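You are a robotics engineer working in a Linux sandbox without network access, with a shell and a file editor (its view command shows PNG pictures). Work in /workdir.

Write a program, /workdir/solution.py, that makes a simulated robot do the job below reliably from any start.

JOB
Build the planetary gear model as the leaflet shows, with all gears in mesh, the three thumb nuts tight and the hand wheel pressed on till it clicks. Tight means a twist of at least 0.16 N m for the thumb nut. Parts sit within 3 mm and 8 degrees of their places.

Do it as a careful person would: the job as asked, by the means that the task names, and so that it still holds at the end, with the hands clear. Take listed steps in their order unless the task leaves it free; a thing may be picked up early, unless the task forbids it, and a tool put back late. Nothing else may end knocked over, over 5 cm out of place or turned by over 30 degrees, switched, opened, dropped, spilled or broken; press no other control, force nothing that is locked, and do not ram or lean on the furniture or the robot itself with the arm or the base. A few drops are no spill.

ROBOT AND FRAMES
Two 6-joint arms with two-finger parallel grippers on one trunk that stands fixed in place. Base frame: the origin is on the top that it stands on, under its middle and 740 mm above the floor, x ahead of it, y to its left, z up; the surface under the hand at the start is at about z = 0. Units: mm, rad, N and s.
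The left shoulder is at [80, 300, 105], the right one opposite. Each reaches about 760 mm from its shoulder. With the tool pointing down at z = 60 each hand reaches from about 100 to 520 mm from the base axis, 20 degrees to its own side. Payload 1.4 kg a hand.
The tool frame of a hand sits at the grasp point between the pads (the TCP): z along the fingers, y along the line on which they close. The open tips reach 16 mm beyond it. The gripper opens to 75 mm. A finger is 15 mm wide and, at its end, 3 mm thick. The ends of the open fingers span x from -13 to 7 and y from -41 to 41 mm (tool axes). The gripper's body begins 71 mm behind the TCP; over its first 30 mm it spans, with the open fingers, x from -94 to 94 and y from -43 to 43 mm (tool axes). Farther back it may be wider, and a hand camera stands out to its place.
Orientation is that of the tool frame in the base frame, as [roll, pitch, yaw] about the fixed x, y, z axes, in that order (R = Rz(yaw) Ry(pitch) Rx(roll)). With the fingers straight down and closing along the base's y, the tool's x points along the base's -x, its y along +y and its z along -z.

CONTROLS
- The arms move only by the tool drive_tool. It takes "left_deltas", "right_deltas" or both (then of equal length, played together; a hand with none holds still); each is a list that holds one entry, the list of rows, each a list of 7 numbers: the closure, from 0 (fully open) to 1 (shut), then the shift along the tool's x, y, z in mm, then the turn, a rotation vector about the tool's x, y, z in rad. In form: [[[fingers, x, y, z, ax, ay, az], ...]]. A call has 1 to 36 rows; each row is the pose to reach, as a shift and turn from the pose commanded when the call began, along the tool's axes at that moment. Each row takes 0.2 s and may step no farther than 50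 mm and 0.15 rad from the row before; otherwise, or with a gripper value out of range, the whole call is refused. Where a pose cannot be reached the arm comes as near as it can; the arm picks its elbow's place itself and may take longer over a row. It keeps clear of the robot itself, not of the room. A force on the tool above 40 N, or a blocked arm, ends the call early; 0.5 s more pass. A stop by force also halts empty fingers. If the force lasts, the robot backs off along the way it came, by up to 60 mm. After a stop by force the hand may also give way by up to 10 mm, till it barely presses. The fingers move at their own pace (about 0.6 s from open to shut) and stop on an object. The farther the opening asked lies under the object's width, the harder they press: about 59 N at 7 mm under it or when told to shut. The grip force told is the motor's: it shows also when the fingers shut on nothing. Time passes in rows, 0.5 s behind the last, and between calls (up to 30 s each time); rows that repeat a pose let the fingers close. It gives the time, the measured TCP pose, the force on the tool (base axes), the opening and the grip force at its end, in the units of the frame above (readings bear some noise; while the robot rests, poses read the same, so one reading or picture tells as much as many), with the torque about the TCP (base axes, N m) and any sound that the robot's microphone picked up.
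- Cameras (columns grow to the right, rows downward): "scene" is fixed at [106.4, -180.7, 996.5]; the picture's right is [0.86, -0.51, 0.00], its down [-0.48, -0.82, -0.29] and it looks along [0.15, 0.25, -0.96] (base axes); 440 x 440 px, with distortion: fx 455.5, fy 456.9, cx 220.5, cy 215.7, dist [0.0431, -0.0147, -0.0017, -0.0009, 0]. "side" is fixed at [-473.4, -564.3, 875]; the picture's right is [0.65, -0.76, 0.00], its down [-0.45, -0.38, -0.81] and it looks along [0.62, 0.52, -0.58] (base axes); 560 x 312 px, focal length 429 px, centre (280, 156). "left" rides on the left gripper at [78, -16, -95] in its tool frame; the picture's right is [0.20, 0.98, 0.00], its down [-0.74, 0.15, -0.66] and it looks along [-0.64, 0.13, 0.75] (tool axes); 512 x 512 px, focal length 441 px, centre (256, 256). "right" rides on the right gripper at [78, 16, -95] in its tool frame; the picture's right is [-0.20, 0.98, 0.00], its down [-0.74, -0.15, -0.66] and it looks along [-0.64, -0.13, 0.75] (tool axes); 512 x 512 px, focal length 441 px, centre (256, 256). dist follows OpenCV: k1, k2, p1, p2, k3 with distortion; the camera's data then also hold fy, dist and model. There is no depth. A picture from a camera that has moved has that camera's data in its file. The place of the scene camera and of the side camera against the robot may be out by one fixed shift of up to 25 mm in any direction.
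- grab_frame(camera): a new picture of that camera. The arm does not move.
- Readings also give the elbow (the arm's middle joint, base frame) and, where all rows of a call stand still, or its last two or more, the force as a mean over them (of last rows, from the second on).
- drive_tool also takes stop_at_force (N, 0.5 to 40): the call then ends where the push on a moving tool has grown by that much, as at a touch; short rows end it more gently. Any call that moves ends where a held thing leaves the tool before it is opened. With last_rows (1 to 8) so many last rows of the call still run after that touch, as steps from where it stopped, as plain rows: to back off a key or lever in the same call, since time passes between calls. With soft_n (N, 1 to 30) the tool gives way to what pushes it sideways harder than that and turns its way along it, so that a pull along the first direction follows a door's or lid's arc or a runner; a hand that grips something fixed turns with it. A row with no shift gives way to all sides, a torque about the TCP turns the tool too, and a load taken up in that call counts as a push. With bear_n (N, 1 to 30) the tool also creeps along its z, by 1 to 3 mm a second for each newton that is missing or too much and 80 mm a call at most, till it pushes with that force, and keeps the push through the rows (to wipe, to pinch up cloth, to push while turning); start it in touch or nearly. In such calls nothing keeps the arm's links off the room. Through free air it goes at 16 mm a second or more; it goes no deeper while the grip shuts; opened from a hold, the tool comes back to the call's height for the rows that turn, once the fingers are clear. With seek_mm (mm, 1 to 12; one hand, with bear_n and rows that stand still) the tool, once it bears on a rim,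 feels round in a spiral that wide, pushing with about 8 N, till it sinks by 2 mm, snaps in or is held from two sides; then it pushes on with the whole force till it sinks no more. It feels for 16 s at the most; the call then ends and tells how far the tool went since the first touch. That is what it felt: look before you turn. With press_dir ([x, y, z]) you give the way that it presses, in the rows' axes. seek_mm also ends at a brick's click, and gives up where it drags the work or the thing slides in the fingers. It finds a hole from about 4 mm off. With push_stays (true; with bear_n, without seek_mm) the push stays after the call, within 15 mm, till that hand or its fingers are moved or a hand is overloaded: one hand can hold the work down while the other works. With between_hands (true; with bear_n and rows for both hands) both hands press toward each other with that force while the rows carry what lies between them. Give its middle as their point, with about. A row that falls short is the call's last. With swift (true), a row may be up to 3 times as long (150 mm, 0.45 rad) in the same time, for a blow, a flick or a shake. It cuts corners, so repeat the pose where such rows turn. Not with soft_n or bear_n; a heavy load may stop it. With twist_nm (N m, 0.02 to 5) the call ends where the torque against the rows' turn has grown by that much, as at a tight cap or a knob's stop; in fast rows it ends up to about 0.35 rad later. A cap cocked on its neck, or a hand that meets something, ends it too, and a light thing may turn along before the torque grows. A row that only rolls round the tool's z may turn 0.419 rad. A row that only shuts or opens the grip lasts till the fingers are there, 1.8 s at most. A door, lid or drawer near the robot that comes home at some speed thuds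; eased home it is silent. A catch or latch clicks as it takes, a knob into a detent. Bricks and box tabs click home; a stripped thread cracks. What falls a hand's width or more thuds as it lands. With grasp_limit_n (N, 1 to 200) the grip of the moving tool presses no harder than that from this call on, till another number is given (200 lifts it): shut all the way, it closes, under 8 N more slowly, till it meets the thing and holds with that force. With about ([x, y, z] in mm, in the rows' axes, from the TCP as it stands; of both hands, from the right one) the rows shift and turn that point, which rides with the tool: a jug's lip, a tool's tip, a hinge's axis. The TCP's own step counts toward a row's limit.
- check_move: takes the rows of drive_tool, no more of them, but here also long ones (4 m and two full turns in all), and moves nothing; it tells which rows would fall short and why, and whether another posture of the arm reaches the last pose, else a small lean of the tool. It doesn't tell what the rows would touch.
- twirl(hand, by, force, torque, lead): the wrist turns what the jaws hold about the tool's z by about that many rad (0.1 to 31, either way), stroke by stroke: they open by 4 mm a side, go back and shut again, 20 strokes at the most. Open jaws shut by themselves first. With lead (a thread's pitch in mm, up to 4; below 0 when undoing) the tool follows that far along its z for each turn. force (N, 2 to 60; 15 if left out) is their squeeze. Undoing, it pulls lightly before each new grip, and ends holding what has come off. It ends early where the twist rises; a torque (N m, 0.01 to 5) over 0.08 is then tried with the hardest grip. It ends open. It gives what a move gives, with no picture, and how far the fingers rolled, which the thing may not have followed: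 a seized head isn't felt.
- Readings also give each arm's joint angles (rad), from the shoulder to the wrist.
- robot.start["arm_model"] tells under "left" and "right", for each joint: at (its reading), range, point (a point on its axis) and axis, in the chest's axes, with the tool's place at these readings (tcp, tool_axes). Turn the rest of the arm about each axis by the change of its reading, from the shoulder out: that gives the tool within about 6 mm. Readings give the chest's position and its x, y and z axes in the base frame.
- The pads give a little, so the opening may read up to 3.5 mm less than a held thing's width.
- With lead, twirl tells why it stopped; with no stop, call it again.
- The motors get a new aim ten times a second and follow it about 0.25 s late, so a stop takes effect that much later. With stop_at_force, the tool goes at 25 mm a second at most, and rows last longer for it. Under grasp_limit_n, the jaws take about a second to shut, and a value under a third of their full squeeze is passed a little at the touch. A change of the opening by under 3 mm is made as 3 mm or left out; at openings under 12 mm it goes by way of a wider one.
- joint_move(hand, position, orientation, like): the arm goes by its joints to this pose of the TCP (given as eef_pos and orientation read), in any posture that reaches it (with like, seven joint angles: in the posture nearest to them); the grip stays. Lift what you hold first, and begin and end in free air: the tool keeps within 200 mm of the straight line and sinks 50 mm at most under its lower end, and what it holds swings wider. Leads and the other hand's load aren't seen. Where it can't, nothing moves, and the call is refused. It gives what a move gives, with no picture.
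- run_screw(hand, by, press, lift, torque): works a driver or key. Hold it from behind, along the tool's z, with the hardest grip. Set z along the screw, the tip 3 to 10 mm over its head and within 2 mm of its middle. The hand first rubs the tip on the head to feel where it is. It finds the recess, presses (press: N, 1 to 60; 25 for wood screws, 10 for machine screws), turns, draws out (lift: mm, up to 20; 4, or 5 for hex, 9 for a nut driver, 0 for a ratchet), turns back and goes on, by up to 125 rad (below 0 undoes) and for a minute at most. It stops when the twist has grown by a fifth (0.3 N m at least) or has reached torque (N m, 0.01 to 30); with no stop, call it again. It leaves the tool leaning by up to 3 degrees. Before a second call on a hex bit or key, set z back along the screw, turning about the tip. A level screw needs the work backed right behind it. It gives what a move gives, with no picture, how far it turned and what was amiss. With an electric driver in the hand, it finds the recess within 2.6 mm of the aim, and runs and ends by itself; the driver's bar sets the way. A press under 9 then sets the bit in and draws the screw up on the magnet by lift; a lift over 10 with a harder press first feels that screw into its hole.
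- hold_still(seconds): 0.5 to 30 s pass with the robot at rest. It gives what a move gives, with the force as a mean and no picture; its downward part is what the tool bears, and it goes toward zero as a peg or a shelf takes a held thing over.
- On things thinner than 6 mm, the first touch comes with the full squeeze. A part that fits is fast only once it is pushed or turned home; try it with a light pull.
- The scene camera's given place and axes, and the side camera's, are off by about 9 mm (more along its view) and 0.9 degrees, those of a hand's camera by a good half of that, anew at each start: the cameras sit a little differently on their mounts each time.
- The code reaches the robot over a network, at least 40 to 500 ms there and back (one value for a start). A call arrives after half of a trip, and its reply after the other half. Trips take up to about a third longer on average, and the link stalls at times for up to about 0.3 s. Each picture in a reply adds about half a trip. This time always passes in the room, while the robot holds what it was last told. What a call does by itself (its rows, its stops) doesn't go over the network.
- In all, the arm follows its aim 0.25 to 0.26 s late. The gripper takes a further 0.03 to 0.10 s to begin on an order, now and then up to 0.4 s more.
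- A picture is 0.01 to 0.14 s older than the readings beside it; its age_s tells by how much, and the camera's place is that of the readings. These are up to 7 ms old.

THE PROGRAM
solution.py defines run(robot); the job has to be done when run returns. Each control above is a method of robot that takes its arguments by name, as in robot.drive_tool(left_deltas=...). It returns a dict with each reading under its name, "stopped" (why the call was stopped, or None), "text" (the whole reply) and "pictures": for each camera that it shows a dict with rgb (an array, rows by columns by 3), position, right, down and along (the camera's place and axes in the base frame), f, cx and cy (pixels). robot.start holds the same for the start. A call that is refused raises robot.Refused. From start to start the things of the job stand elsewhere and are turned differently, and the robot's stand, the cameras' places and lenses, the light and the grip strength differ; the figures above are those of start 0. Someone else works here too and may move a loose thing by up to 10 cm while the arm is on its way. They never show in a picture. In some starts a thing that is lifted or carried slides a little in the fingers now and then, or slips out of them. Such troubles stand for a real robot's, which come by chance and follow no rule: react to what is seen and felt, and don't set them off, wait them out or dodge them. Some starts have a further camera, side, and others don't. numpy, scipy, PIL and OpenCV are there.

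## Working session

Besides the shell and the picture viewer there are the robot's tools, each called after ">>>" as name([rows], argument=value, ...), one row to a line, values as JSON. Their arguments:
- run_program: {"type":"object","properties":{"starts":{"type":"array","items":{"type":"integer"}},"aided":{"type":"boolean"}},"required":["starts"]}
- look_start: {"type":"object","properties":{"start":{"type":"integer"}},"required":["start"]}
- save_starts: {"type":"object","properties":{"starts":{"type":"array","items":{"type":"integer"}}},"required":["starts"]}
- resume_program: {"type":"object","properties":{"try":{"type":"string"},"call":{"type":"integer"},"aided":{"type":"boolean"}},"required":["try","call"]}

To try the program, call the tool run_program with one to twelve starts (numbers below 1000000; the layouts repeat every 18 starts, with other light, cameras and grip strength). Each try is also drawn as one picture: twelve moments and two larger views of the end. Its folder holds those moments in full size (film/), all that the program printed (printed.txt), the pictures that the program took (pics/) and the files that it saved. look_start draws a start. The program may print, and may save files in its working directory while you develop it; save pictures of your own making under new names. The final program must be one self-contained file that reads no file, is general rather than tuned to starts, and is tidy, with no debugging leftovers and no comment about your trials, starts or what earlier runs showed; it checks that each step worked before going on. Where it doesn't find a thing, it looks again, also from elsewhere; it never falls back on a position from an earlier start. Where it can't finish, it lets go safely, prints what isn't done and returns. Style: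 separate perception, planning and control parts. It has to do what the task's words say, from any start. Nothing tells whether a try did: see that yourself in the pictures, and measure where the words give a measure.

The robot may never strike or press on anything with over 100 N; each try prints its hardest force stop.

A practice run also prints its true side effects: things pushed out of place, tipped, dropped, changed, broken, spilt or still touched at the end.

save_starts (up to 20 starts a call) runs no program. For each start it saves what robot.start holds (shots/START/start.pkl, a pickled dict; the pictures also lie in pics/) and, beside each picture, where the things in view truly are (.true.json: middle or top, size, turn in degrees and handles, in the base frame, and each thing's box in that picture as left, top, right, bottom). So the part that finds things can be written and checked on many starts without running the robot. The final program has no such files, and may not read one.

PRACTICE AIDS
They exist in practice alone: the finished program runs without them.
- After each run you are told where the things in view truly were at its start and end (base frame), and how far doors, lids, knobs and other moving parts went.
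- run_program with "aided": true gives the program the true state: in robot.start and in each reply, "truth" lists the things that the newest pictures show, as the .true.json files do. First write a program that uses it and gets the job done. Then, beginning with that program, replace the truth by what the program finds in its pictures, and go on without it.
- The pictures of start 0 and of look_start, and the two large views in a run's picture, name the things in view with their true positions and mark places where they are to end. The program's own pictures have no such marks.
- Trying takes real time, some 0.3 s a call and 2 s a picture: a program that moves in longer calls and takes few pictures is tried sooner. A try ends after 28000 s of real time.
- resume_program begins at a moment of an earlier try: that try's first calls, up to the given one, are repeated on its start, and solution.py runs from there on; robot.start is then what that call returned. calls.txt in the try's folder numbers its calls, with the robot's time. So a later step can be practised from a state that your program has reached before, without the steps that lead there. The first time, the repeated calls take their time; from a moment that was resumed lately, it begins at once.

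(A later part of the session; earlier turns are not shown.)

```bash
cd /workdir && cat src/00*.py src/10*.py src/20*.py
```

```text
"""Builds the planetary gear model with two arms and their hand cameras.

Lengths are in mm, angles in rad, forces in N. A pose is a 4 x 4 matrix.
The frame of a part lies in the middle of its underside, z up.
"""
import contextlib
import itertools
from dataclasses import dataclass, field, replace
from functools import cached_property

import cv2
import numpy as np
from scipy.spatial.transform import Rotation


# ======================================================================
# Geometry
# ======================================================================

PI = np.pi
UP = np.array([0.0, 0.0, 1.0])
POINTING_DOWN = np.diag([-1.0, 1.0, -1.0])
norm = np.linalg.norm


def rotation(vector):
    return cv2.Rodrigues(np.array(vector, float))[0]


def rotation_vector(R):
    return Rotation.from_matrix(R).as_rotvec()


def rx(a):
    return rotation((a, 0, 0))


def ry(a):
    return rotation((0, a, 0))


def rz(a):
    return rotation((0, 0, a))


def pose(R=None, p=(0, 0, 0)):
    T = np.eye(4)
    if R is not None:
        T[:3, :3] = R
    T[:3, 3] = p
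    return T


def shift(x=0.0, y=0.0, z=0.0):
    return pose(p=(x, y, z))


def inverse(T):
    return pose(T[:3, :3].T, -T[:3, :3].T @ T[:3, 3])


def apply(T, points):
    return np.asarray(points, float) @ T[:3, :3].T + T[:3, 3]


def from_twist(x):
    return pose(rotation(x[3:]), x[:3])


def to_twist(T):
    return np.r_[T[:3, 3], rotation_vector(T[:3, :3])]


def skew(v):
    return np.array([[0, -v[2], v[1]], [v[2], 0, -v[0]], [-v[1], v[0], 0]])


def adjoint(T):
    """Turns a small twist in the frame T into one in T's parent frame."""
    A = np.zeros((6, 6))
    A[:3, :3] = A[3:, 3:] = T[:3, :3]
    A[:3, 3:] = skew(T[:3, 3]) @ T[:3, :3]
    return A


def wrap(angle, period=2 * PI):
    return (angle + period / 2) % period - period / 2


def bearing_of(v):
    return np.arctan2(v[1], v[0])


def yaw_of(T):
    return bearing_of(T[:3, 0])


def tilt_of(T):
    return np.arccos(np.clip(T[2, 2], -1, 1))


def ray(angle):
    return np.array([np.cos(angle), np.sin(angle), 0.0])


def tool_axes(heading, lean=0.0, roll=0.0):
    """Fingers down; the camera looks toward `heading`, and the tips lean that way by `lean`."""
    return rz(heading) @ ry(-lean) @ rx(roll) @ POINTING_DOWN


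def moved(T, balls):
    """Balls, given as rows of x, y, z and radius, in T's parent frame."""
    return np.c_[apply(T, balls[:, :3]), balls[:, 3]]


def to_segment(points, a, b):
    along = np.subtract(b, a)
    return norm(points - a - np.clip((points - a) @ along / (along @ along), 0, 1)[:, None] * along, axis=1)


def beyond(*excesses):
    """The signed distance to a block, from how far points lie outside it along each of its axes."""
    return norm(np.maximum(excesses, 0), axis=0) + np.minimum(np.max(excesses, 0), 0)


def to_tubes(points, tubes):
    """The distances from points to upright tubes that reach down without end: one row for each tube."""
    x, y, inner, outer, _, top = np.array(tubes).T[:, :, None]
    r = np.hypot(points[:, 0] - x, points[:, 1] - y)
    return beyond(np.maximum(r - outer, inner - r), points[:, 2] - top)


def information(*sigmas):
    return np.diag(1 / np.square(sigmas))


class Linkage:
    """Closed-form kinematics of an arm: turns about z, y, y, y, x and z."""

    def __init__(self, model, chest):
        joints = [0, 1, 3, 4, 5, 6]
        point = np.array(model["point"])[joints] + chest
        axis = np.array(model["axis"])[joints]
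        tool = pose(Rotation.from_matrix(np.array(model["tool_axes"]).T).as_matrix(), np.array(model["tcp"]) + chest)
        wrist = point[5] + axis[5] * ((point[4] - point[5]) @ axis[5])
        self.foot = np.r_[point[0, :2], point[1, 2]]
        self.collar = norm(point[1] - self.foot)
        self.lengths = norm([point[2] - point[1], point[3] - point[2], wrist - point[3]], axis=1)
        self.hand = tool[:3, :3].T @ (tool[:3, 3] - wrist)
        sense = np.sign(np.sum(self.chain(self.angles(tool))[1] * axis, 1))
        travel = (np.array(model["range"])[joints] - np.array(model["at"])[joints, None]) * sense[:, None]
        self.low, self.high = (self.angles(tool)[:, None] + np.sort(travel)).T

    def chain(self, u, stretch=0.0):
        """The tool's pose, the joints' axes and a point on each of them."""
        upper, fore, neck = self.lengths + stretch
        out, side = ray(u[0]), ray(u[0] + PI / 2)
        pitch = np.cumsum(u[1:4])
        along = np.outer(np.cos(pitch), out) - np.outer(np.sin(pitch), UP)
        shoulder = self.foot + self.collar * out
        elbow = shoulder + upper * along[0]
        knuckle = elbow + fore * along[1]
        R = rz(u[0]) @ ry(pitch[2])
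        wrist = knuckle - neck * R[:, 2]
        R = R @ rx(u[4]) @ rz(u[5])
        axes = np.array([UP, side, side, side, along[2], R[:, 2]])
        R = R @ POINTING_DOWN
        return pose(R, wrist + R @ self.hand), axes, np.array([self.foot, shoulder, elbow, knuckle, wrist, wrist])

    def angles(self, T, stretch=0.0):
        """Joint angles for a pose of the tool, or None if it is too far away."""
        upper, fore, neck = self.lengths + stretch
        wrist = T[:3, 3] - T[:3, :3] @ self.hand - self.foot
        turn = bearing_of(wrist)
        M = rz(-turn) @ T[:3, :3] @ POINTING_DOWN
        pitch = np.arctan2(M[0, 2], M[2, 2])
        x = np.hypot(wrist[0], wrist[1]) - self.collar + neck * np.sin(pitch)
        z = wrist[2] + neck * np.cos(pitch)
        cosine = (x * x + z * z - upper ** 2 - fore ** 2) / (2 * upper * fore)
        if abs(cosine) > 1:
            return None
        bend = np.arccos(cosine)
        lift = -np.arctan2(z, x) - np.arctan2(fore * np.sin(bend), upper + fore * cosine)
        return np.array([turn, lift, bend, pitch - lift - bend,
                         -np.arcsin(np.clip(M[1, 2], -1, 1)), np.arctan2(M[1, 0], M[1, 1])])

    def margin(self, u):
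        """How far the joints are from their ends and from a stretched elbow."""
        if u is None:
            return -1.0
        return min((u - self.low).min(), (self.high - u).min(), (u[2] - 0.35) / 2)


# ======================================================================
# Shapes: what the parts look like. An edge is a row of (point, tangent).
# ======================================================================

def line(a, b, step):
    a, b = np.array(a, float), np.array(b, float)
    length = norm(b - a)
    n = max(1, int(round(length / step)))
    return np.c_[a + (np.arange(n)[:, None] + 0.5) / n * (b - a), np.tile((b - a) / length, (n, 1))]


def arc(r, z, step, middle=0.0, span=2 * PI, centre=(0, 0)):
    n = max(1, int(round(r * span / step)))
    a = middle + ((np.arange(n) + 0.5) / n - 0.5) * span
    return np.c_[centre[0] + r * np.cos(a), centre[1] + r * np.sin(a), z + 0 * a, -np.sin(a), np.cos(a), 0 * a]


def near_arc(r, z, step, eye, centre=(0, 0), far=False):
    return arc(r, z, step, bearing_of(eye[:2] - centre) + PI * far, 2.7, centre)


def rim(r, z, step, eye, facing):
    """The outer circle of a face that looks up (1) or down (-1): all of it if the face is seen, else its near side."""
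    return arc(r, z, step) if (eye[2] - z) * facing > 0 else near_arc(r, z, step, eye)


def flanks(r, z0, z1, step, eye, centre=(0, 0)):
    """The two lines along which a cylinder's side turns out of sight."""
    d = eye[:2] - centre
    half = np.arccos(min(1, r / max(norm(d), 1e-6)))
    a, b = (np.r_[centre, 0] + r * ray(bearing_of(d) + s * half) for s in (1, -1))
    return np.r_[line(a + z0 * UP, a + z1 * UP, step), line(b + z1 * UP, b + z0 * UP, step)]


def repeated(edges, count):
    turns = [rz(2 * PI * k / count).T for k in range(count)]
    return np.vstack([np.c_[edges[:, :3] @ R, edges[:, 3:] @ R] for R in turns])


def teeth(count, root, tip, root_half, tip_half, z, step):
    """The face outline of a gear that has a tooth on its x axis."""
    return repeated(np.r_[
        line((root, -root_half, z), (tip, -tip_half, z), step), line((tip, tip_half, z), (root, root_half, z), step),
        arc(np.hypot(root, root_half), z, step, PI / count, 2 * PI / count - 2.6 * root_half / root)], count)


def behind_tubes(points, eye, tubes):
    """Which points are hidden by upright tubes (x, y, inner radius, outer radius, bottom, top)."""
    x, y, inner, outer, z0, z1 = np.array(tubes, float).T[:, :, None]
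    d = eye - points
    rise = np.where(np.abs(d[:, 2]) < 1e-6, 1e-6, d[:, 2])
    s0, s1 = np.clip(np.sort([(z0 - points[:, 2]) / rise, (z1 - points[:, 2]) / rise], 0), 0, 1)
    ox, oy = points[:, 0] - x, points[:, 1] - y
    nearest = np.clip(-(ox * d[:, 0] + oy * d[:, 1]) / (d[:, 0] ** 2 + d[:, 1] ** 2 + 1e-9), s0, s1)
    r0, r1, least = (np.hypot(ox + s * d[:, 0], oy + s * d[:, 1]) for s in (s0, s1, nearest))
    return ((s1 > s0) & (least < outer) & (np.maximum(r0, r1) > inner)).any(0)


class Shape:
    name = ""
    radius = height = 0.0
    period = 0.0            # the turn that maps it onto itself; 0 if it is round
    levels = (0.0, 6.0)     # heights at which it may rest: table and parts board
    face = None             # height of the face by which it is found, if not the top
    foot = 0.0              # height at which its full width begins
    tumble = PI / 2         # how far it can lie from upright; past a right angle only if its two ends differ
    dark = False            # whether it is darker than anything behind it
    crank = 0.0             # the height of a handle that stands somewhere on its top

    def tubes(self):
        """Tubes that make up the body."""
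        return [(0, 0, -1, self.radius, 0, self.height)]

    def edges(self, eye, step):
        raise NotImplementedError

    def plainness(self, eye):
        """How well its outline shows from this side, against that of other shapes."""
        return 1.0

    def steady_edges(self, eye, step):
        """The edges that stay where they are when the part turns on its seat."""
        return self.edges(eye, step)

    def hides(self, points, eye, grow):
        return behind_tubes(points, eye, np.array(self.tubes()) + np.array([0, 0, -1, 1, -1, 1]) * grow)

    def outline(self, eye, step):
        edges = self.edges(eye, step)
        return edges[~self.hides(edges[:, :3], eye, -0.6)]

    def against_background(self, edges, eye):
        """Those of these edges that do not have the part itself behind them."""
        return edges[~self.hides(edges[:, :3], -10 * eye, -0.6)]

    @cached_property
    def hull(self):
        """Points on the outside of the body."""
        return np.vstack([arc(r, z, r / 3, centre=(x, y))[:, :3] for x, y, _, r, *ends in self.tubes() for z in ends])

    @property
    def middle(self):
        return (self.foot + self.height) / 2 * UP

    def centred(self, R, point):
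        """Its pose when it is turned by R and has its middle at a point."""
        return pose(R, point - R @ self.middle)

    def askew(self, tilt):
        """How far it is from upright at this tilt."""
        return min(tilt, PI - tilt) if self.tumble <= PI / 2 else tilt

    def lowest(self, T):
        return apply(T, self.hull)[:, 2].min()

    def orientations(self):
        """A coarse grid of all the ways in which it can lie."""
        spins = np.arange(0, self.period, min(PI / 18, self.period / 2)) if self.period else [0.0]
        return [rz(way) @ ry(tilt) @ rz(spin - way) for tilt in np.arange(0, self.tumble + 0.1, PI / 10) for spin in spins
                for way in np.linspace(0, 2 * PI, int(1 + 20 * abs(np.sin(tilt))), endpoint=False)]


class Bush(Shape):
    """A round part with a bore and like ends. `circles` (radius, depth) are seen on its faces."""

    def __init__(self, name, radius, height, circles, foot=0.0, levels=Shape.levels):
        self.name, self.radius, self.height = name, radius, height
        self.circles, self.foot, self.levels = circles, foot, levels

    def tubes(self):
        return [(0, 0, 4.3, self.radius, self.foot, self.height)]

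    def edges(self, eye, step):
        r, h = self.radius, self.height
        faces = [arc(r, h - depth if eye[2] > h else depth, step) for r, depth in self.circles if not 0 < eye[2] < h]
        return np.vstack([rim(r, h, step, eye, 1), rim(r, self.foot, step, eye, -1),
                          flanks(r, self.foot + 0.5, h - 0.5, step, eye), *faces])


class Nut(Bush):
    tumble, hub = PI, 8.0

    def tubes(self):
        return super().tubes() + [(0, 0, 4.3, self.hub, 0, self.foot)]

    def from_above(self, eye):
        return eye[2] > self.height + 0.3 * norm(eye)

    def plainness(self, eye):
        return 1.0 if self.from_above(eye) else 0.88

    def edges(self, eye, step):
        if self.from_above(eye):
            return super().edges(eye, step)
        hub = np.r_[arc(self.hub - 0.3, 0.3, step), flanks(self.hub, 0.5, self.foot - 0.5, step, eye)]
        steps = [near_arc(self.hub, z, step, eye) for z in (0.3, self.foot - 0.5) if eye[2] < -0.6 * norm(eye)]
        return np.vstack([super().edges(eye, step), self.against_background(hub, eye), *steps])


class Planet(Shape):
    name, radius, height, period, tumble = "planet gear", 20.5, 12.0, PI / 6, PI
    tooth = (14.42, 20.15, 1.85, 0.69)
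    bore, pocket = 7.45, 11.1

    def tubes(self):
        return [(0, 0, self.bore, 18.0, 0, self.height)]

    def edge_on(self, eye):
        return abs(eye[2] - self.height / 2) < 0.2 * norm(eye)

    def plainness(self, eye):
        return 0.8 if self.edge_on(eye) else 1.0

    def all_teeth(self, step):
        tips = repeated(line((self.tooth[1], 0, 1), (self.tooth[1], 0, self.height - 1), step), 12)
        return np.vstack([teeth(12, *self.tooth, z, step) for z in (0, self.height)] + [tips])

    def edges(self, eye, step):
        if self.edge_on(eye):
            return self.against_background(self.all_teeth(step), eye)
        radius, z = (self.bore, self.height) if eye[2] > 0 else (self.pocket, 0)
        return np.r_[teeth(12, *self.tooth, z, step), arc(radius, z, step)]

    def steady_edges(self, eye, step):
        return arc(self.bore, self.height, step)


class Sun(Shape):
    name, radius, height, period, face = "sun gear", 20.5, 46.0, PI / 6, 12.0
    shaft, shoulder, stub, crown, tumble = 7.9, 36.0, 4.9, 3.8, 2.1

    def tubes(self):
        return [(0, 0, -1, 18.0, 0, self.face), (0, 0, -1, self.shaft + 0.3, 0, self.shoulder),
                (0, 0, -1, self.stub, 0, self.height - 0.6)]

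    def plainness(self, eye):
        return 0.8

    def edges(self, eye, step):
        if eye[2] > self.face + 0.45 * norm(eye):
            return np.r_[teeth(12, *Planet.tooth, self.face, step), self.steady_edges(eye, step)]
        edges = np.r_[PLANET.all_teeth(step), arc(self.shaft - 0.4, self.shoulder, step), arc(self.crown, self.height, step),
                      self.steady_edges(eye, step)]
        return np.vstack([self.against_background(edges, eye), *[arc(4.2, 0, step)] * int(eye[2] < -0.2 * norm(eye))])

    def steady_edges(self, eye, step):
        steep = eye[2] - self.height > norm(eye[:2])
        return np.r_[near_arc(self.shaft, self.face, step, eye),
                     flanks(self.shaft, self.face + 1, self.shoulder - 1, step, eye),
                     flanks(self.stub, self.shoulder + 1, self.height - 1.5, step, eye),
                     near_arc(*((self.stub, self.height - 1.1) if steep else (self.crown, self.height)), step, eye, far=True)]


class Ring(Shape):
    name, radius, height, period, tumble = "ring gear", 66.0, 20.0, PI / 18, 0.7
    tooth = (57.2, 53.6, 2.62, 1.05)

    def tubes(self):
        return [(0, 0, 54.0, self.radius, 0, self.height)]

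    def edges(self, eye, step):
        r, h = self.radius, self.height
        return np.r_[arc(r, h, step), near_arc(r, 0, step, eye), flanks(r, 1, h - 1, step, eye),
                     teeth(36, *self.tooth, h, step)]

    def steady_edges(self, eye, step):
        return np.zeros((0, 6))


class Bridge(Shape):
    name, radius, height, period, levels = "bridge", 47.0, 6.0, 2 * PI / 3, (0.0, 6.0, 20.0)
    span, end, crotch, hole, bore, tumble = 36.0, 11.0, 17.2, 4.15, 8.3, 0.7

    def tubes(self):
        return [(0, 0, self.bore, 17.0, 0, self.height)] + [
            (*r * ray(k * self.period)[:2], inner, 11.5, 0, self.height)
            for k in range(3) for r, inner in ((22, -1), (self.span, self.hole))]

    def contour(self, z, step):
        corner = self.crotch * ray(PI / 3)
        d = corner - self.span * ray(0)
        half = bearing_of(d) - np.arccos(self.end / norm(d))
        a, b = corner + z * UP, self.span * ray(0) + self.end * ray(half) + z * UP
        mirror = np.array([1, -1, 1])
        return repeated(np.r_[line(a * mirror, b * mirror, step), arc(self.end, z, step, 0, 2 * half, (self.span, 0)),
                              line(b, a, step)], 3)

    def edges(self, eye, step):
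        low = self.contour(0, step)
        sight = (eye - low[:, :3]) / norm(eye)
        return np.r_[self.contour(self.height, step), low[np.cross(sight, low[:, 3:])[:, 2] > 0.25],
                     repeated(arc(self.hole, self.height, step, centre=(self.span, 0)), 3), arc(self.bore, self.height, step)]


class Wheel(Shape):
    """Red all over and with rounded edges, so only its silhouette is plain."""
    name, radius, height, foot = "hand wheel", 21.9, 22.0, 12.7
    fillet, hub, crank, tumble = 1.5, 9.0, 17.0, PI

    def plainness(self, eye):
        return 0.85

    def tubes(self):
        return [(0, 0, -1, self.radius, self.foot, self.height), (0, 0, -1, self.hub, 0, self.foot)]

    def edges(self, eye, step):
        bottom, top = self.foot + self.fillet, self.height - self.fillet
        edges = arc(self.radius - self.fillet, 0, step)
        out, sight = edges[:, :3] / (self.radius - self.fillet), eye - edges[:, :3] - self.middle
        slope = np.arctan(-np.sum(sight * out, 1) / sight[:, 2])[:, None]
        edges[:, :3] += self.fillet * (np.cos(slope) * out + np.sin(slope) * UP) + np.where(slope > 0, top, bottom) * UP
        below = [rim(self.hub, 0, step, eye, -1)] if eye[2] < 0.4 * norm(eye) else []
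        return np.vstack([edges, flanks(self.radius, bottom, top, 2 * step, eye), *below])


class Base(Shape):
    """The slate with its pins. Its frame lies in the middle of its top, x toward a post."""
    name, radius, height, period, levels = "base", 75.0, 0.0, 2 * PI, (25.0,)
    bevel, shank, thread, post_top, thread_foot, pin_top = 1.35, 3.75, 4.03, 51.0, 36.4, 28.0
    posts = [36.0 * ray(k * 2 * PI / 3) for k in range(3)]

    def __init__(self):
        self.mounted = []       # (shape, pose) of the parts that are on it

    def tubes(self):
        pins = [(*p[:2], -1, self.shank, 0, self.post_top - 1) for p in self.posts] + [(0, 0, -1, self.shank, 0, self.pin_top - 2)]
        return pins + [(*apply(T, (x, y, 0))[:2], inner, outer, z0 + T[2, 3], z1 + T[2, 3])
                       for shape, T in self.mounted for x, y, inner, outer, z0, z1 in shape.tubes()]

    def hides(self, points, eye, grow):
        on_top = points + (eye - points) * points[:, 2:] / np.minimum(points[:, 2:] - eye[2], -1)
        return (points[:, 2] < -4) & (np.abs(on_top[:, :2]).max(1) < self.radius + grow) | super().hides(points, eye, grow)

    def edges(self, eye, step):
        edges = []
        for k in range(4):
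            R = rz(k * PI / 2)
            reach, z = (self.radius, -self.bevel) if eye @ R[:, 0] - self.radius + eye[2] > 0 else (self.radius - self.bevel, 0)
            edges.append(line(R @ (reach, -73, z), R @ (reach, 73, z), 2 * step))
        for c in (p[:2] for p in self.posts):
            edges += [flanks(self.shank, 2, self.thread_foot - 1, 2 * step, eye, c), near_arc(self.shank, 0, step, eye, c),
                      flanks(self.thread, self.thread_foot + 1, self.post_top - 2, step, eye, c),
                      near_arc(self.thread, self.thread_foot, step, eye, c), arc(3.0, self.post_top, step, centre=c)]
        edges += [flanks(self.shank, 2, self.pin_top - 3, 2 * step, eye), near_arc(self.shank, 0, step, eye),
                  near_arc(self.shank, self.pin_top - 1.9, step, eye), arc(2.3, self.pin_top, step)]
        for shape, T in self.mounted:
            own = shape.steady_edges(apply(inverse(T), eye), step * (1 if shape is SUN else 2))
            edges.append(np.c_[apply(T, own[:, :3]), own[:, 3:] @ T[:3, :3].T])
        return np.vstack(edges)


class Bench(Shape):
    """The near corner of the wooden bench to the left of the table. Its frame lies on top of that corner."""
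    name, radius, period, top, thickness = "bench", 100.0, 2 * PI, 117.0, 32.0

    def outline(self, eye, step):
        return np.vstack([line((0, 0, z), (*end, z), 2 * step) for z in (0, -self.thickness) for end in ((220, 0), (0, 130))])


SPACER = Bush("spacer", 9.08, 8.0, [(4.08, 0.65)], foot=0.15)
BEARING = Bush("bearing", 11.05, 7.0, [(9.3, 0.0), (6.0, 0.0)], levels=(0.0, 6.0, 14.0))
SLEEVE = Bush("sleeve", 6.5, 18.0, [(4.6, 0.0)])
NUT = Nut("thumb nut", 12.15, 14.4, [(4.0, 0.0)], foot=4.5)
PLANET, SUN, RING, BRIDGE, WHEEL = Planet(), Sun(), Ring(), Bridge(), Wheel()

# Corners of the finger on the tool's +y side; y is counted from its pad.
FINGER = np.array([[-52.1, 2.5, -37.3], [-17.95, 0.1, 0.2], [-4.96, 0.07, 14.7], [5.55, 0, 14.4],
                   [6.0, 2.7, 15.3], [6.1, 7.6, -12.4], [6.4, 23.0, -49.6], [6.2, 3.0, -55.0]])
FINGER_ROOT = np.array([[6, 0, -70], [6, 26, -70], [-70, 0, -60], [-70, 20, -60], [6, 0, -12]])
TIP = 16.0


def on_finger(points, side, opening):
    return np.asarray(points, float) * (1, side, 1) + (0, side * opening / 2, 0)


class Fingers(Shape):
    dark = True

    def __init__(self, opening):
        self.opening = opening

    def outline(self, eye, step):
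        edges = []
        for side in (1, -1):
            corner = on_finger(FINGER, side, self.opening)
            outside = side * eye[1] - self.opening / 2
            pairs = [(3, 4), (4, 5), (5, 6)] + [(0, 1), (1, 2), (2, 3)] * int(outside < -4) + [(7, 3)] * int(outside > 3)
            for a, b in (corner[list(pair[::side])] for pair in pairs):
                edges.append(line(a + 0.08 * (b - a), b - 0.08 * (b - a), step * (1 if min(a[2], b[2]) > 0 else 2.5)))
        return np.vstack(edges)
```

```bash
cd /workdir && cat src/80*.py
```

```text
# ======================================================================
# Control: taking parts and putting them on
# ======================================================================

class Fitter:
    PITCH = 1.25            # of the posts' thread
    TWIST = 0.23            # N m with which a nut is tightened, over what it takes to run it down

    def __init__(self, scene, scout, planner):
        self.scene, self.scout, self.planner = scene, scout, planner

    def close_on(self, plan, T):
        """Lowers the open fingers round a part at T and shuts them."""
        hand, shape, grasp = plan.hand, plan.shape, plan.grasp
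        hand.move(T @ grasp, step=4)
        short = (inverse(T) @ hand.tool - grasp)[:3, 3] @ plan.approach(T)[0]
        if short > 4.5:
            raise Trouble(f"the fingers do not get down round the {shape.name}", T[:3, 3])
        if short > 0.8:
            hand.move(T @ grasp)
        miss = to_twist(inverse(hand.tool) @ T @ grasp)
        expected = from_twist(miss * (1, 0, 1, 0, 1, 0)) @ inverse(grasp)
        hand.grip(0)
        if abs(hand.opening + 1.5 - plan.width) > 3:
            hand.grip(max(hand.opening + 6, plan.opening()))
            raise Trouble(f"the fingers have not closed on the {shape.name}", T[:3, 3])
        hand.load = Load(shape, expected, expected, hand.opening)

    def clear_off(self, hand, least=0.0):
        """Goes straight up, by at least this much, until the hand and its load are above the posts."""
        over_base = norm(hand.tool[:2, 3] - self.scene.base.position[:2]) < 110
        hand.rise(max(least, (Base.levels[0] + Base.post_top + 14 if over_base else 40) - hand.lowest(hand.tool)))

    def take(self, plan, thing):
        hand, shape, scene = plan.hand, thing.shape, self.scene
        self.scout.call(hand)
        way, length = plan.approach(thing.pose)
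        high, low = (shift(z=z) @ thing.pose @ shift(*along * way) @ plan.grasp for z, along in ((25, 20), (0, length + 7)))
        hand.spread(self.planner.widest(plan, thing, (high, low)))
        hand.travel(high)
        thing = scene.renew(thing, (3, 3, 3, 0.05, 0.05, 0.1))
        try:
            for k in range(2):
                if thing not in self.scout.look(hand, shaded=thing).fits:
                    raise Trouble(f"the {shape.name} is not where it was seen", thing.position)
                if k:
                    hand.grip(plan.opening())
                hand.settle(thing.pose @ shift(*(length + 7 - 3 * k) * way) @ plan.grasp, tries=2 * k, within=1.0)
            self.close_on(plan, thing.pose)
        except Trouble:
            scene.misses.append(thing.position)
            raise
        finally:
            scene.map.remove(thing)
        self.clear_off(hand, 40)

    def set_down(self, plan):
        hand, shape = plan.hand, plan.hand.load.shape
        hand.travel(shift(z=20) @ plan.goal @ inverse(hand.load.pose))
        self.scene.fit_held(self.scout.look(hand), hand.load)
        for z in (6, -1.5):
            hand.move(shift(z=z) @ plan.goal @ inverse(hand.load.pose), step=5)
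        T = hand.tool @ hand.load.pose
        hand.let_go()
        self.clear_off(hand, 35)
        if tilt_of(T) < 0.15:
            self.scene.note_part(shape, pose(rz(yaw_of(T)), T[:3, 3] * (1, 1, 0)))
        else:
            hand.spread()
            self.scout.search(T[:3, 3])

    def sight(self, hand, seat):
        """Measures the base, the part in the hand and the gears it must mesh with. Gives the seat, turned to suit these."""
        view, shape = self.scout.watch(hand), hand.load.shape
        self.scene.fit_held(view, hand.load)
        if shape in (PLANET, RING):
            seated = [on for _, on in self.scene.fit_gears(view, hand.carried(view))]
            if shape is RING and not all(seated):
                raise Trouble("a planet gear seems to be off its seat")
        return meshed(shape, seat, self.scene.model.mounted)

    def over(self, hand, seat, height):
        """The tool's pose that holds its part over a seat, this high above the slate."""
        return self.scene.base.pose @ shift(z=height - seat[2, 3]) @ seat @ inverse(hand.load.pose)

    def height(self, hand):
        return (inverse(self.scene.base.pose) @ hand.tool @ hand.load.pose)[2, 3]

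    def align(self, hand, step, seat, aside):
        """Brings the part in the hand just over its pin, or a little aside of it, until a picture shows it there."""
        for k in range(5):
            within = step.within * (1 + k / 8)
            hand.settle(self.over(hand, aside @ seat, step.entry + 3), 0.8 * within)
            seat = self.sight(hand, seat)
            miss = to_twist(inverse(self.scene.base.pose @ aside @ seat) @ hand.tool @ hand.load.pose)
            if norm(miss[:2]) < within and abs(miss[5]) * step.shape.radius * bool(step.shape.period) < 1.5 * within:
                break
        return seat

    def push(self, hand, step):
        """Pushes the part in the hand down for as long as it goes. Gives the height at which it ends."""
        height, hand.clicked = self.height(hand), False
        for _ in range(5):
            before = height
            hand.press(step.force, 2 + max(0.0, height - step.rest) / min(14, 1.3 * step.force))
            if step.push_fit:
                hand.press(3, 1.6)
            height = self.height(hand)
            step.clicked |= hand.clicked
            if height < step.rest + 1.5 or height > before - 3 or not step.push_fit and height > step.entry - 8:
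                break
        return height

    def leave(self, hand, step, seat, height):
        """Lets go of a part on its pin, and looks how it sits."""
        shape, scene = step.shape, self.scene
        step.placed = shift(z=max(0.0, height - seat[2, 3])) @ seat
        hand.let_go()
        self.clear_off(hand, shape.height + shape.crank - GRIPS[shape][1] + 10)
        view = self.scout.watch(hand)
        found = scene.find_on_pin(view, shape, seat, step.entry)
        step.placed = step.placed if found is None else found
        scene.fit_gears(view, [(shape, scene.base.pose @ step.placed)])

    def mount(self, step, plan):
        hand, scene = plan.hand, self.scene
        seat = pose(rz(yaw_of(inverse(scene.base.pose) @ plan.goal)), step.at)
        hand.travel(self.over(hand, seat, max(65, step.entry + 12)))
        scene.renew(scene.base, (1, 1, 5, 0.05, 0.05, 0.01))
        seat = self.sight(hand, seat)
        hand.move(self.over(hand, seat, max(59, step.entry + 9)), self.over(hand, seat, step.entry + 9), step=8)
        for attempt in range(7):
            seat = self.align(hand, step, seat, shift(*0.6 * (attempt > 1) * ray(2.4 * attempt)))
            height = self.push(hand, step)
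            if height < step.caught:
                return self.leave(hand, step, seat, height)
            hand.move(*(self.over(hand, seat, step.entry + z) for z in (16, 16, 12, 9)), step=8)
        raise Trouble(f"the {step.name} does not go on")

    def press_again(self, step):
        """Takes hold of a part that stands too high on its pin, and pushes it once more."""
        scene, shape = self.scene, step.shape
        plans = self.planner.regrips(shape, scene.base.pose @ step.placed, step.avoid)
        if not plans:
            raise Trouble(f"no hand can get at the {step.name}")
        plan, hand = plans[0], plans[0].hand
        self.scout.call(hand)
        hand.spread(plan.opening(9))
        hand.travel(scene.base.pose @ shift(z=max(15, 62 - step.placed[2, 3])) @ step.placed @ plan.grasp)
        self.scout.watch(hand)
        hand.settle(scene.base.pose @ shift(z=shape.height - GRIPS[shape][1] + 4) @ step.placed @ plan.grasp, 1.0, 2)
        self.close_on(plan, scene.base.pose @ step.placed)
        self.leave(hand, step, pose(step.placed[:3, :3], step.at), self.push(hand, step))

    def nut_place(self, step):
        return apply(self.scene.base.pose, step.placed[:3, 3])

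    def look_at_nut(self, hand, step):
        self.scene.renew(self.scene.base, (1.5, 1.5, 1, 0.01, 0.01, 0.02))
        T, fit = self.scene.fit_mounted(self.scout.watch(hand), NUT, step.placed, lift=1.5)
        if fit.score > 0.35:
            step.placed[2, 3] = T[2, 3]

    def turn_nut(self, hand, step, angles, **options):
        """Turns the shut hand clockwise about the post through these angles. Gives how far it has turned."""
        axis, start = shift(*self.nut_place(step)), hand.tool
        hand.trace([axis @ pose(rz(-a), -a * self.PITCH / 2 / PI * UP) @ inverse(axis) @ start for a in angles], **options)
        return (0.1 - yaw_of(hand.tool @ inverse(start))) % (2 * PI) - 0.1

    def snug(self, hand, step, running, most):
        """Turns a nut on in small steps with the hardest grip, until the wrist bears the twist asked for."""
        hand.grip(0)
        turned, twists = 0.0, [0.0]
        while turned < most and len(twists) < 30 and min(twists[-2:]) < self.TWIST:
            turned += self.turn_nut(hand, step, [0.05] * 3)
            twists.append(hand.torque[2] - running)
        return turned, min(twists[-2:]) >= self.TWIST or np.median(twists[-7:]) > 0.8 * self.TWIST

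    def tighten(self, step):
        """Runs a nut down stroke by stroke, and tightens it."""
        hand, headings = self.planner.stroke(self.nut_place(step))
        if not hand:
            raise Trouble(f"no hand can turn the {step.name}")
        self.scout.call(hand)
        turns = headings[0] - headings
        turned, frictions, heights, stiff = turns[len(turns) // 2], [], [], False
        hand.spread(AT_NUT)
        hand.travel(on_nut(self.nut_place(step) + 20 * UP, headings[0] - turned))
        self.look_at_nut(hand, step)
        hand.move(on_nut(self.nut_place(step), headings[0] - turned), step=8)
        for stroke in range(int(110 / turns[-1])):
            back = np.linspace(turned, 0, int(abs(turned) / 0.36) + 2)
            if not hand.trace([on_nut(self.nut_place(step), headings[0] - a) for a in [*back, 0]], swift=True) and hand.stopped:
                raise Trouble(f"the {hand.side} hand was stopped: {hand.stopped}")
            if stroke % 3 == 0 or step.placed[2, 3] < step.at[2] + 0.5:
                self.look_at_nut(hand, step)
                heights.append(step.placed[2, 3])
            hand.settle(on_nut(self.nut_place(step), headings[0]), 1.4, 1)
            stalled = len(heights) > 1 and heights[-1] > heights[-2] - 0.08 * turns[-1]
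            down = step.placed[2, 3] < step.at[2] + 2.2
            tight = False
            if stiff or stalled and down:
                turned, tight = self.snug(hand, step, np.clip(np.median(frictions or [0.06]), 0.03, 0.15), min(1.0, turns[-1]))
                stiff, heights = False, heights[-1:]
            else:
                hand.grip(0, force=25)
                if abs(hand.opening + 1 - GRIPS[NUT][0]) > 3:
                    raise Trouble(f"the fingers have not closed on the {step.name}")
                pressing = dict(bear_n=5, press_dir=hand.way_down()) if stalled else {}
                turned = self.turn_nut(hand, step, turns[1:], twist_nm=0.12, **pressing)
                stiff = bool(hand.stopped)
                frictions += [hand.torque[2]] * (not stiff)
            step.placed[2, 3] = max(step.at[2], step.placed[2, 3] - turned * self.PITCH / 2 / PI)
            hand.grip(AT_NUT)
            if tight:
                self.clear_off(hand)
                if not down:
                    raise Trouble(f"the {step.name} jams on its thread")
                return
        raise Trouble(f"the {step.name} does not get tight")


# ======================================================================
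# Control: the job, step by step
# ======================================================================

class Job:
    PATIENCE = 8            # troubles that one step may have

    def __init__(self, robot):
        self.hands = [Hand(robot, side) for side in ("left", "right")]
        self.scene = Scene(hand.arm for hand in self.hands)
        for hand in self.hands:
            hand.room = self.scene.room
        self.steps, self.done = leaflet(), []
        self.scout = Scout(self.scene, self.hands, self.steps)
        self.planner = Planner(self.scene, self.hands)
        self.fitter = Fitter(self.scene, self.scout, self.planner)
        self.errors = (Trouble, robot.Refused, np.linalg.LinAlgError)

    def choose(self, step):
        """The plan for a step, and the part to take for it. One that has fallen on the base goes first."""
        def cost(plan, thing):
            return plan.cost + 3 * scene.missed(thing) - 20 * (norm(thing.position[:2] - scene.base.position[:2]) < Base.radius)

        scene = self.scene
        things = sorted((t for t in scene.parts if t.shape is step.shape), key=lambda t: scene.missed(t) - trust(t))
        seat = scene.base.pose @ meshed(step.shape, shift(*step.at), scene.model.mounted)
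        if not things:
            raise Trouble(f"no {step.shape.name} is to be seen")
        things = things[:self.scout.needed(step.shape)]
        for avoid, style in itertools.product((step.avoid, []), STYLES):
            plans = [(plan, thing) for thing in things for plan in self.planner.plan(step, seat, thing, avoid, *style)]
            if plans:
                return min(plans, key=lambda item: cost(*item))
        scene.misses.append(things[0].position)
        scene.discard(things[0])
        raise Trouble(f"no {step.shape.name} is within reach", things[0].position)

    def bring(self, step):
        """Puts a step's part on its pin, by way of the other hand if need be."""
        for _ in range(5):
            self.scene.map.fold()
            plan, thing = self.choose(step)
            step.avoid.append((plan.hand.side, thing.pose @ plan.grasp))
            self.fitter.take(plan, thing)
            if not plan.relay:
                self.fitter.mount(step, plan)
            else:
                self.fitter.set_down(plan)
            step.avoid.pop()
            if not plan.relay:
                return
        raise Trouble(f"the {step.name} cannot be brought to the base")

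    def advance(self, step):
        """Does what a step needs next."""
        if step.placed is None:
            return self.bring(step)
        excess = step.placed[2, 3] - step.rest
        silent = step.shape is WHEEL and not step.clicked
        if (excess > (2.2 if step.shape is NUT else 1.2) or silent) and step.presses < 2 + step.push_fit:
            step.presses += 1
            return self.fitter.press_again(step)
        if excess > 2.5 and step.shape is not NUT:
            step.presses = 0
            if not step.push_fit:
                self.scene.note_part(step.shape, self.scene.base.pose @ step.placed)
                step.placed = None
            raise Trouble(f"the {step.name} does not go down to its seat")
        if silent:
            print("The hand wheel is down on its shaft, but no click was heard.")
        if step.shape is NUT:
            self.fitter.tighten(step)
        self.scene.model.mounted.append((step.shape, pose(step.placed[:3, :3], step.at)))
        self.done.append(self.steps.pop(0))
        if step.shape is RING:
            self.check_planets()

    def check_planets(self):
        """Looks whether the ring has tipped a planet gear, and if so puts its step back on the list."""
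        votes = {k: [] for k, step in enumerate(self.done) if step.shape is PLANET}
        for view in itertools.islice(self.scout.base_views(self.scout.nearest(self.scene.base.position)), 3):
            for k, seated in self.scene.fit_gears(view):
                votes[k].append(seated)
            if all(any(seated) for seated in votes.values()):
                return
        for k in sorted((k for k, seated in votes.items() if seated and not any(seated)), reverse=True):
            step = self.done.pop(k)
            step.placed, step.presses = shift(z=2) @ self.scene.model.mounted.pop(k)[1], 0
            step.troubles += 1
            self.steps.insert(0, step)

    def get_clear(self, step):
        """Brings the hands up from their work. A part that is caught on its pin is left there."""
        for hand in self.hands:
            hand.feel()
            if hand.load:
                T = inverse(self.scene.base.pose) @ hand.tool @ hand.load.pose
                if norm(T[:2, 3] - step.at[:2]) < 4 and T[2, 3] < step.caught:
                    step.placed = pose(rz(yaw_of(T)), (*step.at[:2], max(T[2, 3], step.at[2])))
                    hand.let_go()
            elif hand.closure == 1 and hand.opening > 5:
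                hand.let_go()
            self.fitter.clear_off(hand)

    def recover(self, step, place):
        """After a trouble: frees the hands, and finds out anew where the base and the parts are."""
        self.get_clear(step)
        hand = next((hand for hand in self.hands if hand.load), None)
        if hand:
            next(self.scout.base_views(hand))
            self.fitter.set_down(self.planner.put_aside(hand))
        for hand in self.hands:
            hand.spread()
        if place is None or norm(place - self.scene.base.position) < 150:
            self.check_pin(step)
        if step.shape is RING:
            self.check_planets()
        self.scout.search(place)
        if self.held_up(step) and step.shape.radius < 15:
            self.scout.comb(step.shape)
        if self.held_up(step):
            self.scout.search(place, (0.8, -0.8))

    def held_up(self, step):
        """Whether a step has no part that is worth a try."""
        return step.placed is None and not any(t.shape is step.shape and self.scene.missed(t) < 2 for t in self.scene.parts)

    def check_pin(self, step):
        """Looks whether a step's part is on its pin."""
        found, sure = [], step.placed is not None
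        for view in itertools.islice(self.scout.base_views(self.scout.nearest(self.scene.base.position)), 3):
            if not sure and step.shape not in self.scout.lacking():
                return
            found.append(self.scene.find_on_pin(view, step.shape, shift(*step.at), step.entry))
        found = [T for T in found if T is not None]
        if len(found) > 1:
            step.placed = sorted(found, key=lambda T: T[2, 3])[len(found) // 2]

    def survey(self):
        for _ in range(3):
            try:
                return self.scout.survey()
            except self.errors as error:
                print(f"looking round: {error}")
        raise Trouble("the table cannot be surveyed")

    def build(self):
        trouble = None
        while self.steps:
            step = self.steps[0]
            try:
                if trouble:
                    self.recover(step, getattr(trouble, "place", None))
                    trouble = None
                else:
                    self.advance(step)
            except self.errors as error:
                print(f"{step.name}: {error}")
                trouble, step.troubles = error, step.troubles + 1
            if step.troubles > self.PATIENCE:
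                raise Trouble(f"the {step.name} has gone wrong too often")

    def stand_back(self):
        """Puts down what the hands hold, and takes them clear of the work."""
        if self.steps and self.scene.base:
            with contextlib.suppress(*self.errors):
                self.get_clear(self.steps[0])
        for hand in self.hands:
            with contextlib.suppress(*self.errors):
                if hand.load:
                    self.fitter.set_down(self.planner.put_aside(hand))
            with contextlib.suppress(*self.errors):
                hand.park()


def run(robot):
    job = Job(robot)
    try:
        job.survey()
        job.build()
    except job.errors as error:
        print(f"Stopped: {error}.")
    job.stand_back()
    print("Not done: " + ", ".join(step.name for step in job.steps) + "." if job.steps else "The gear model is built.")
```

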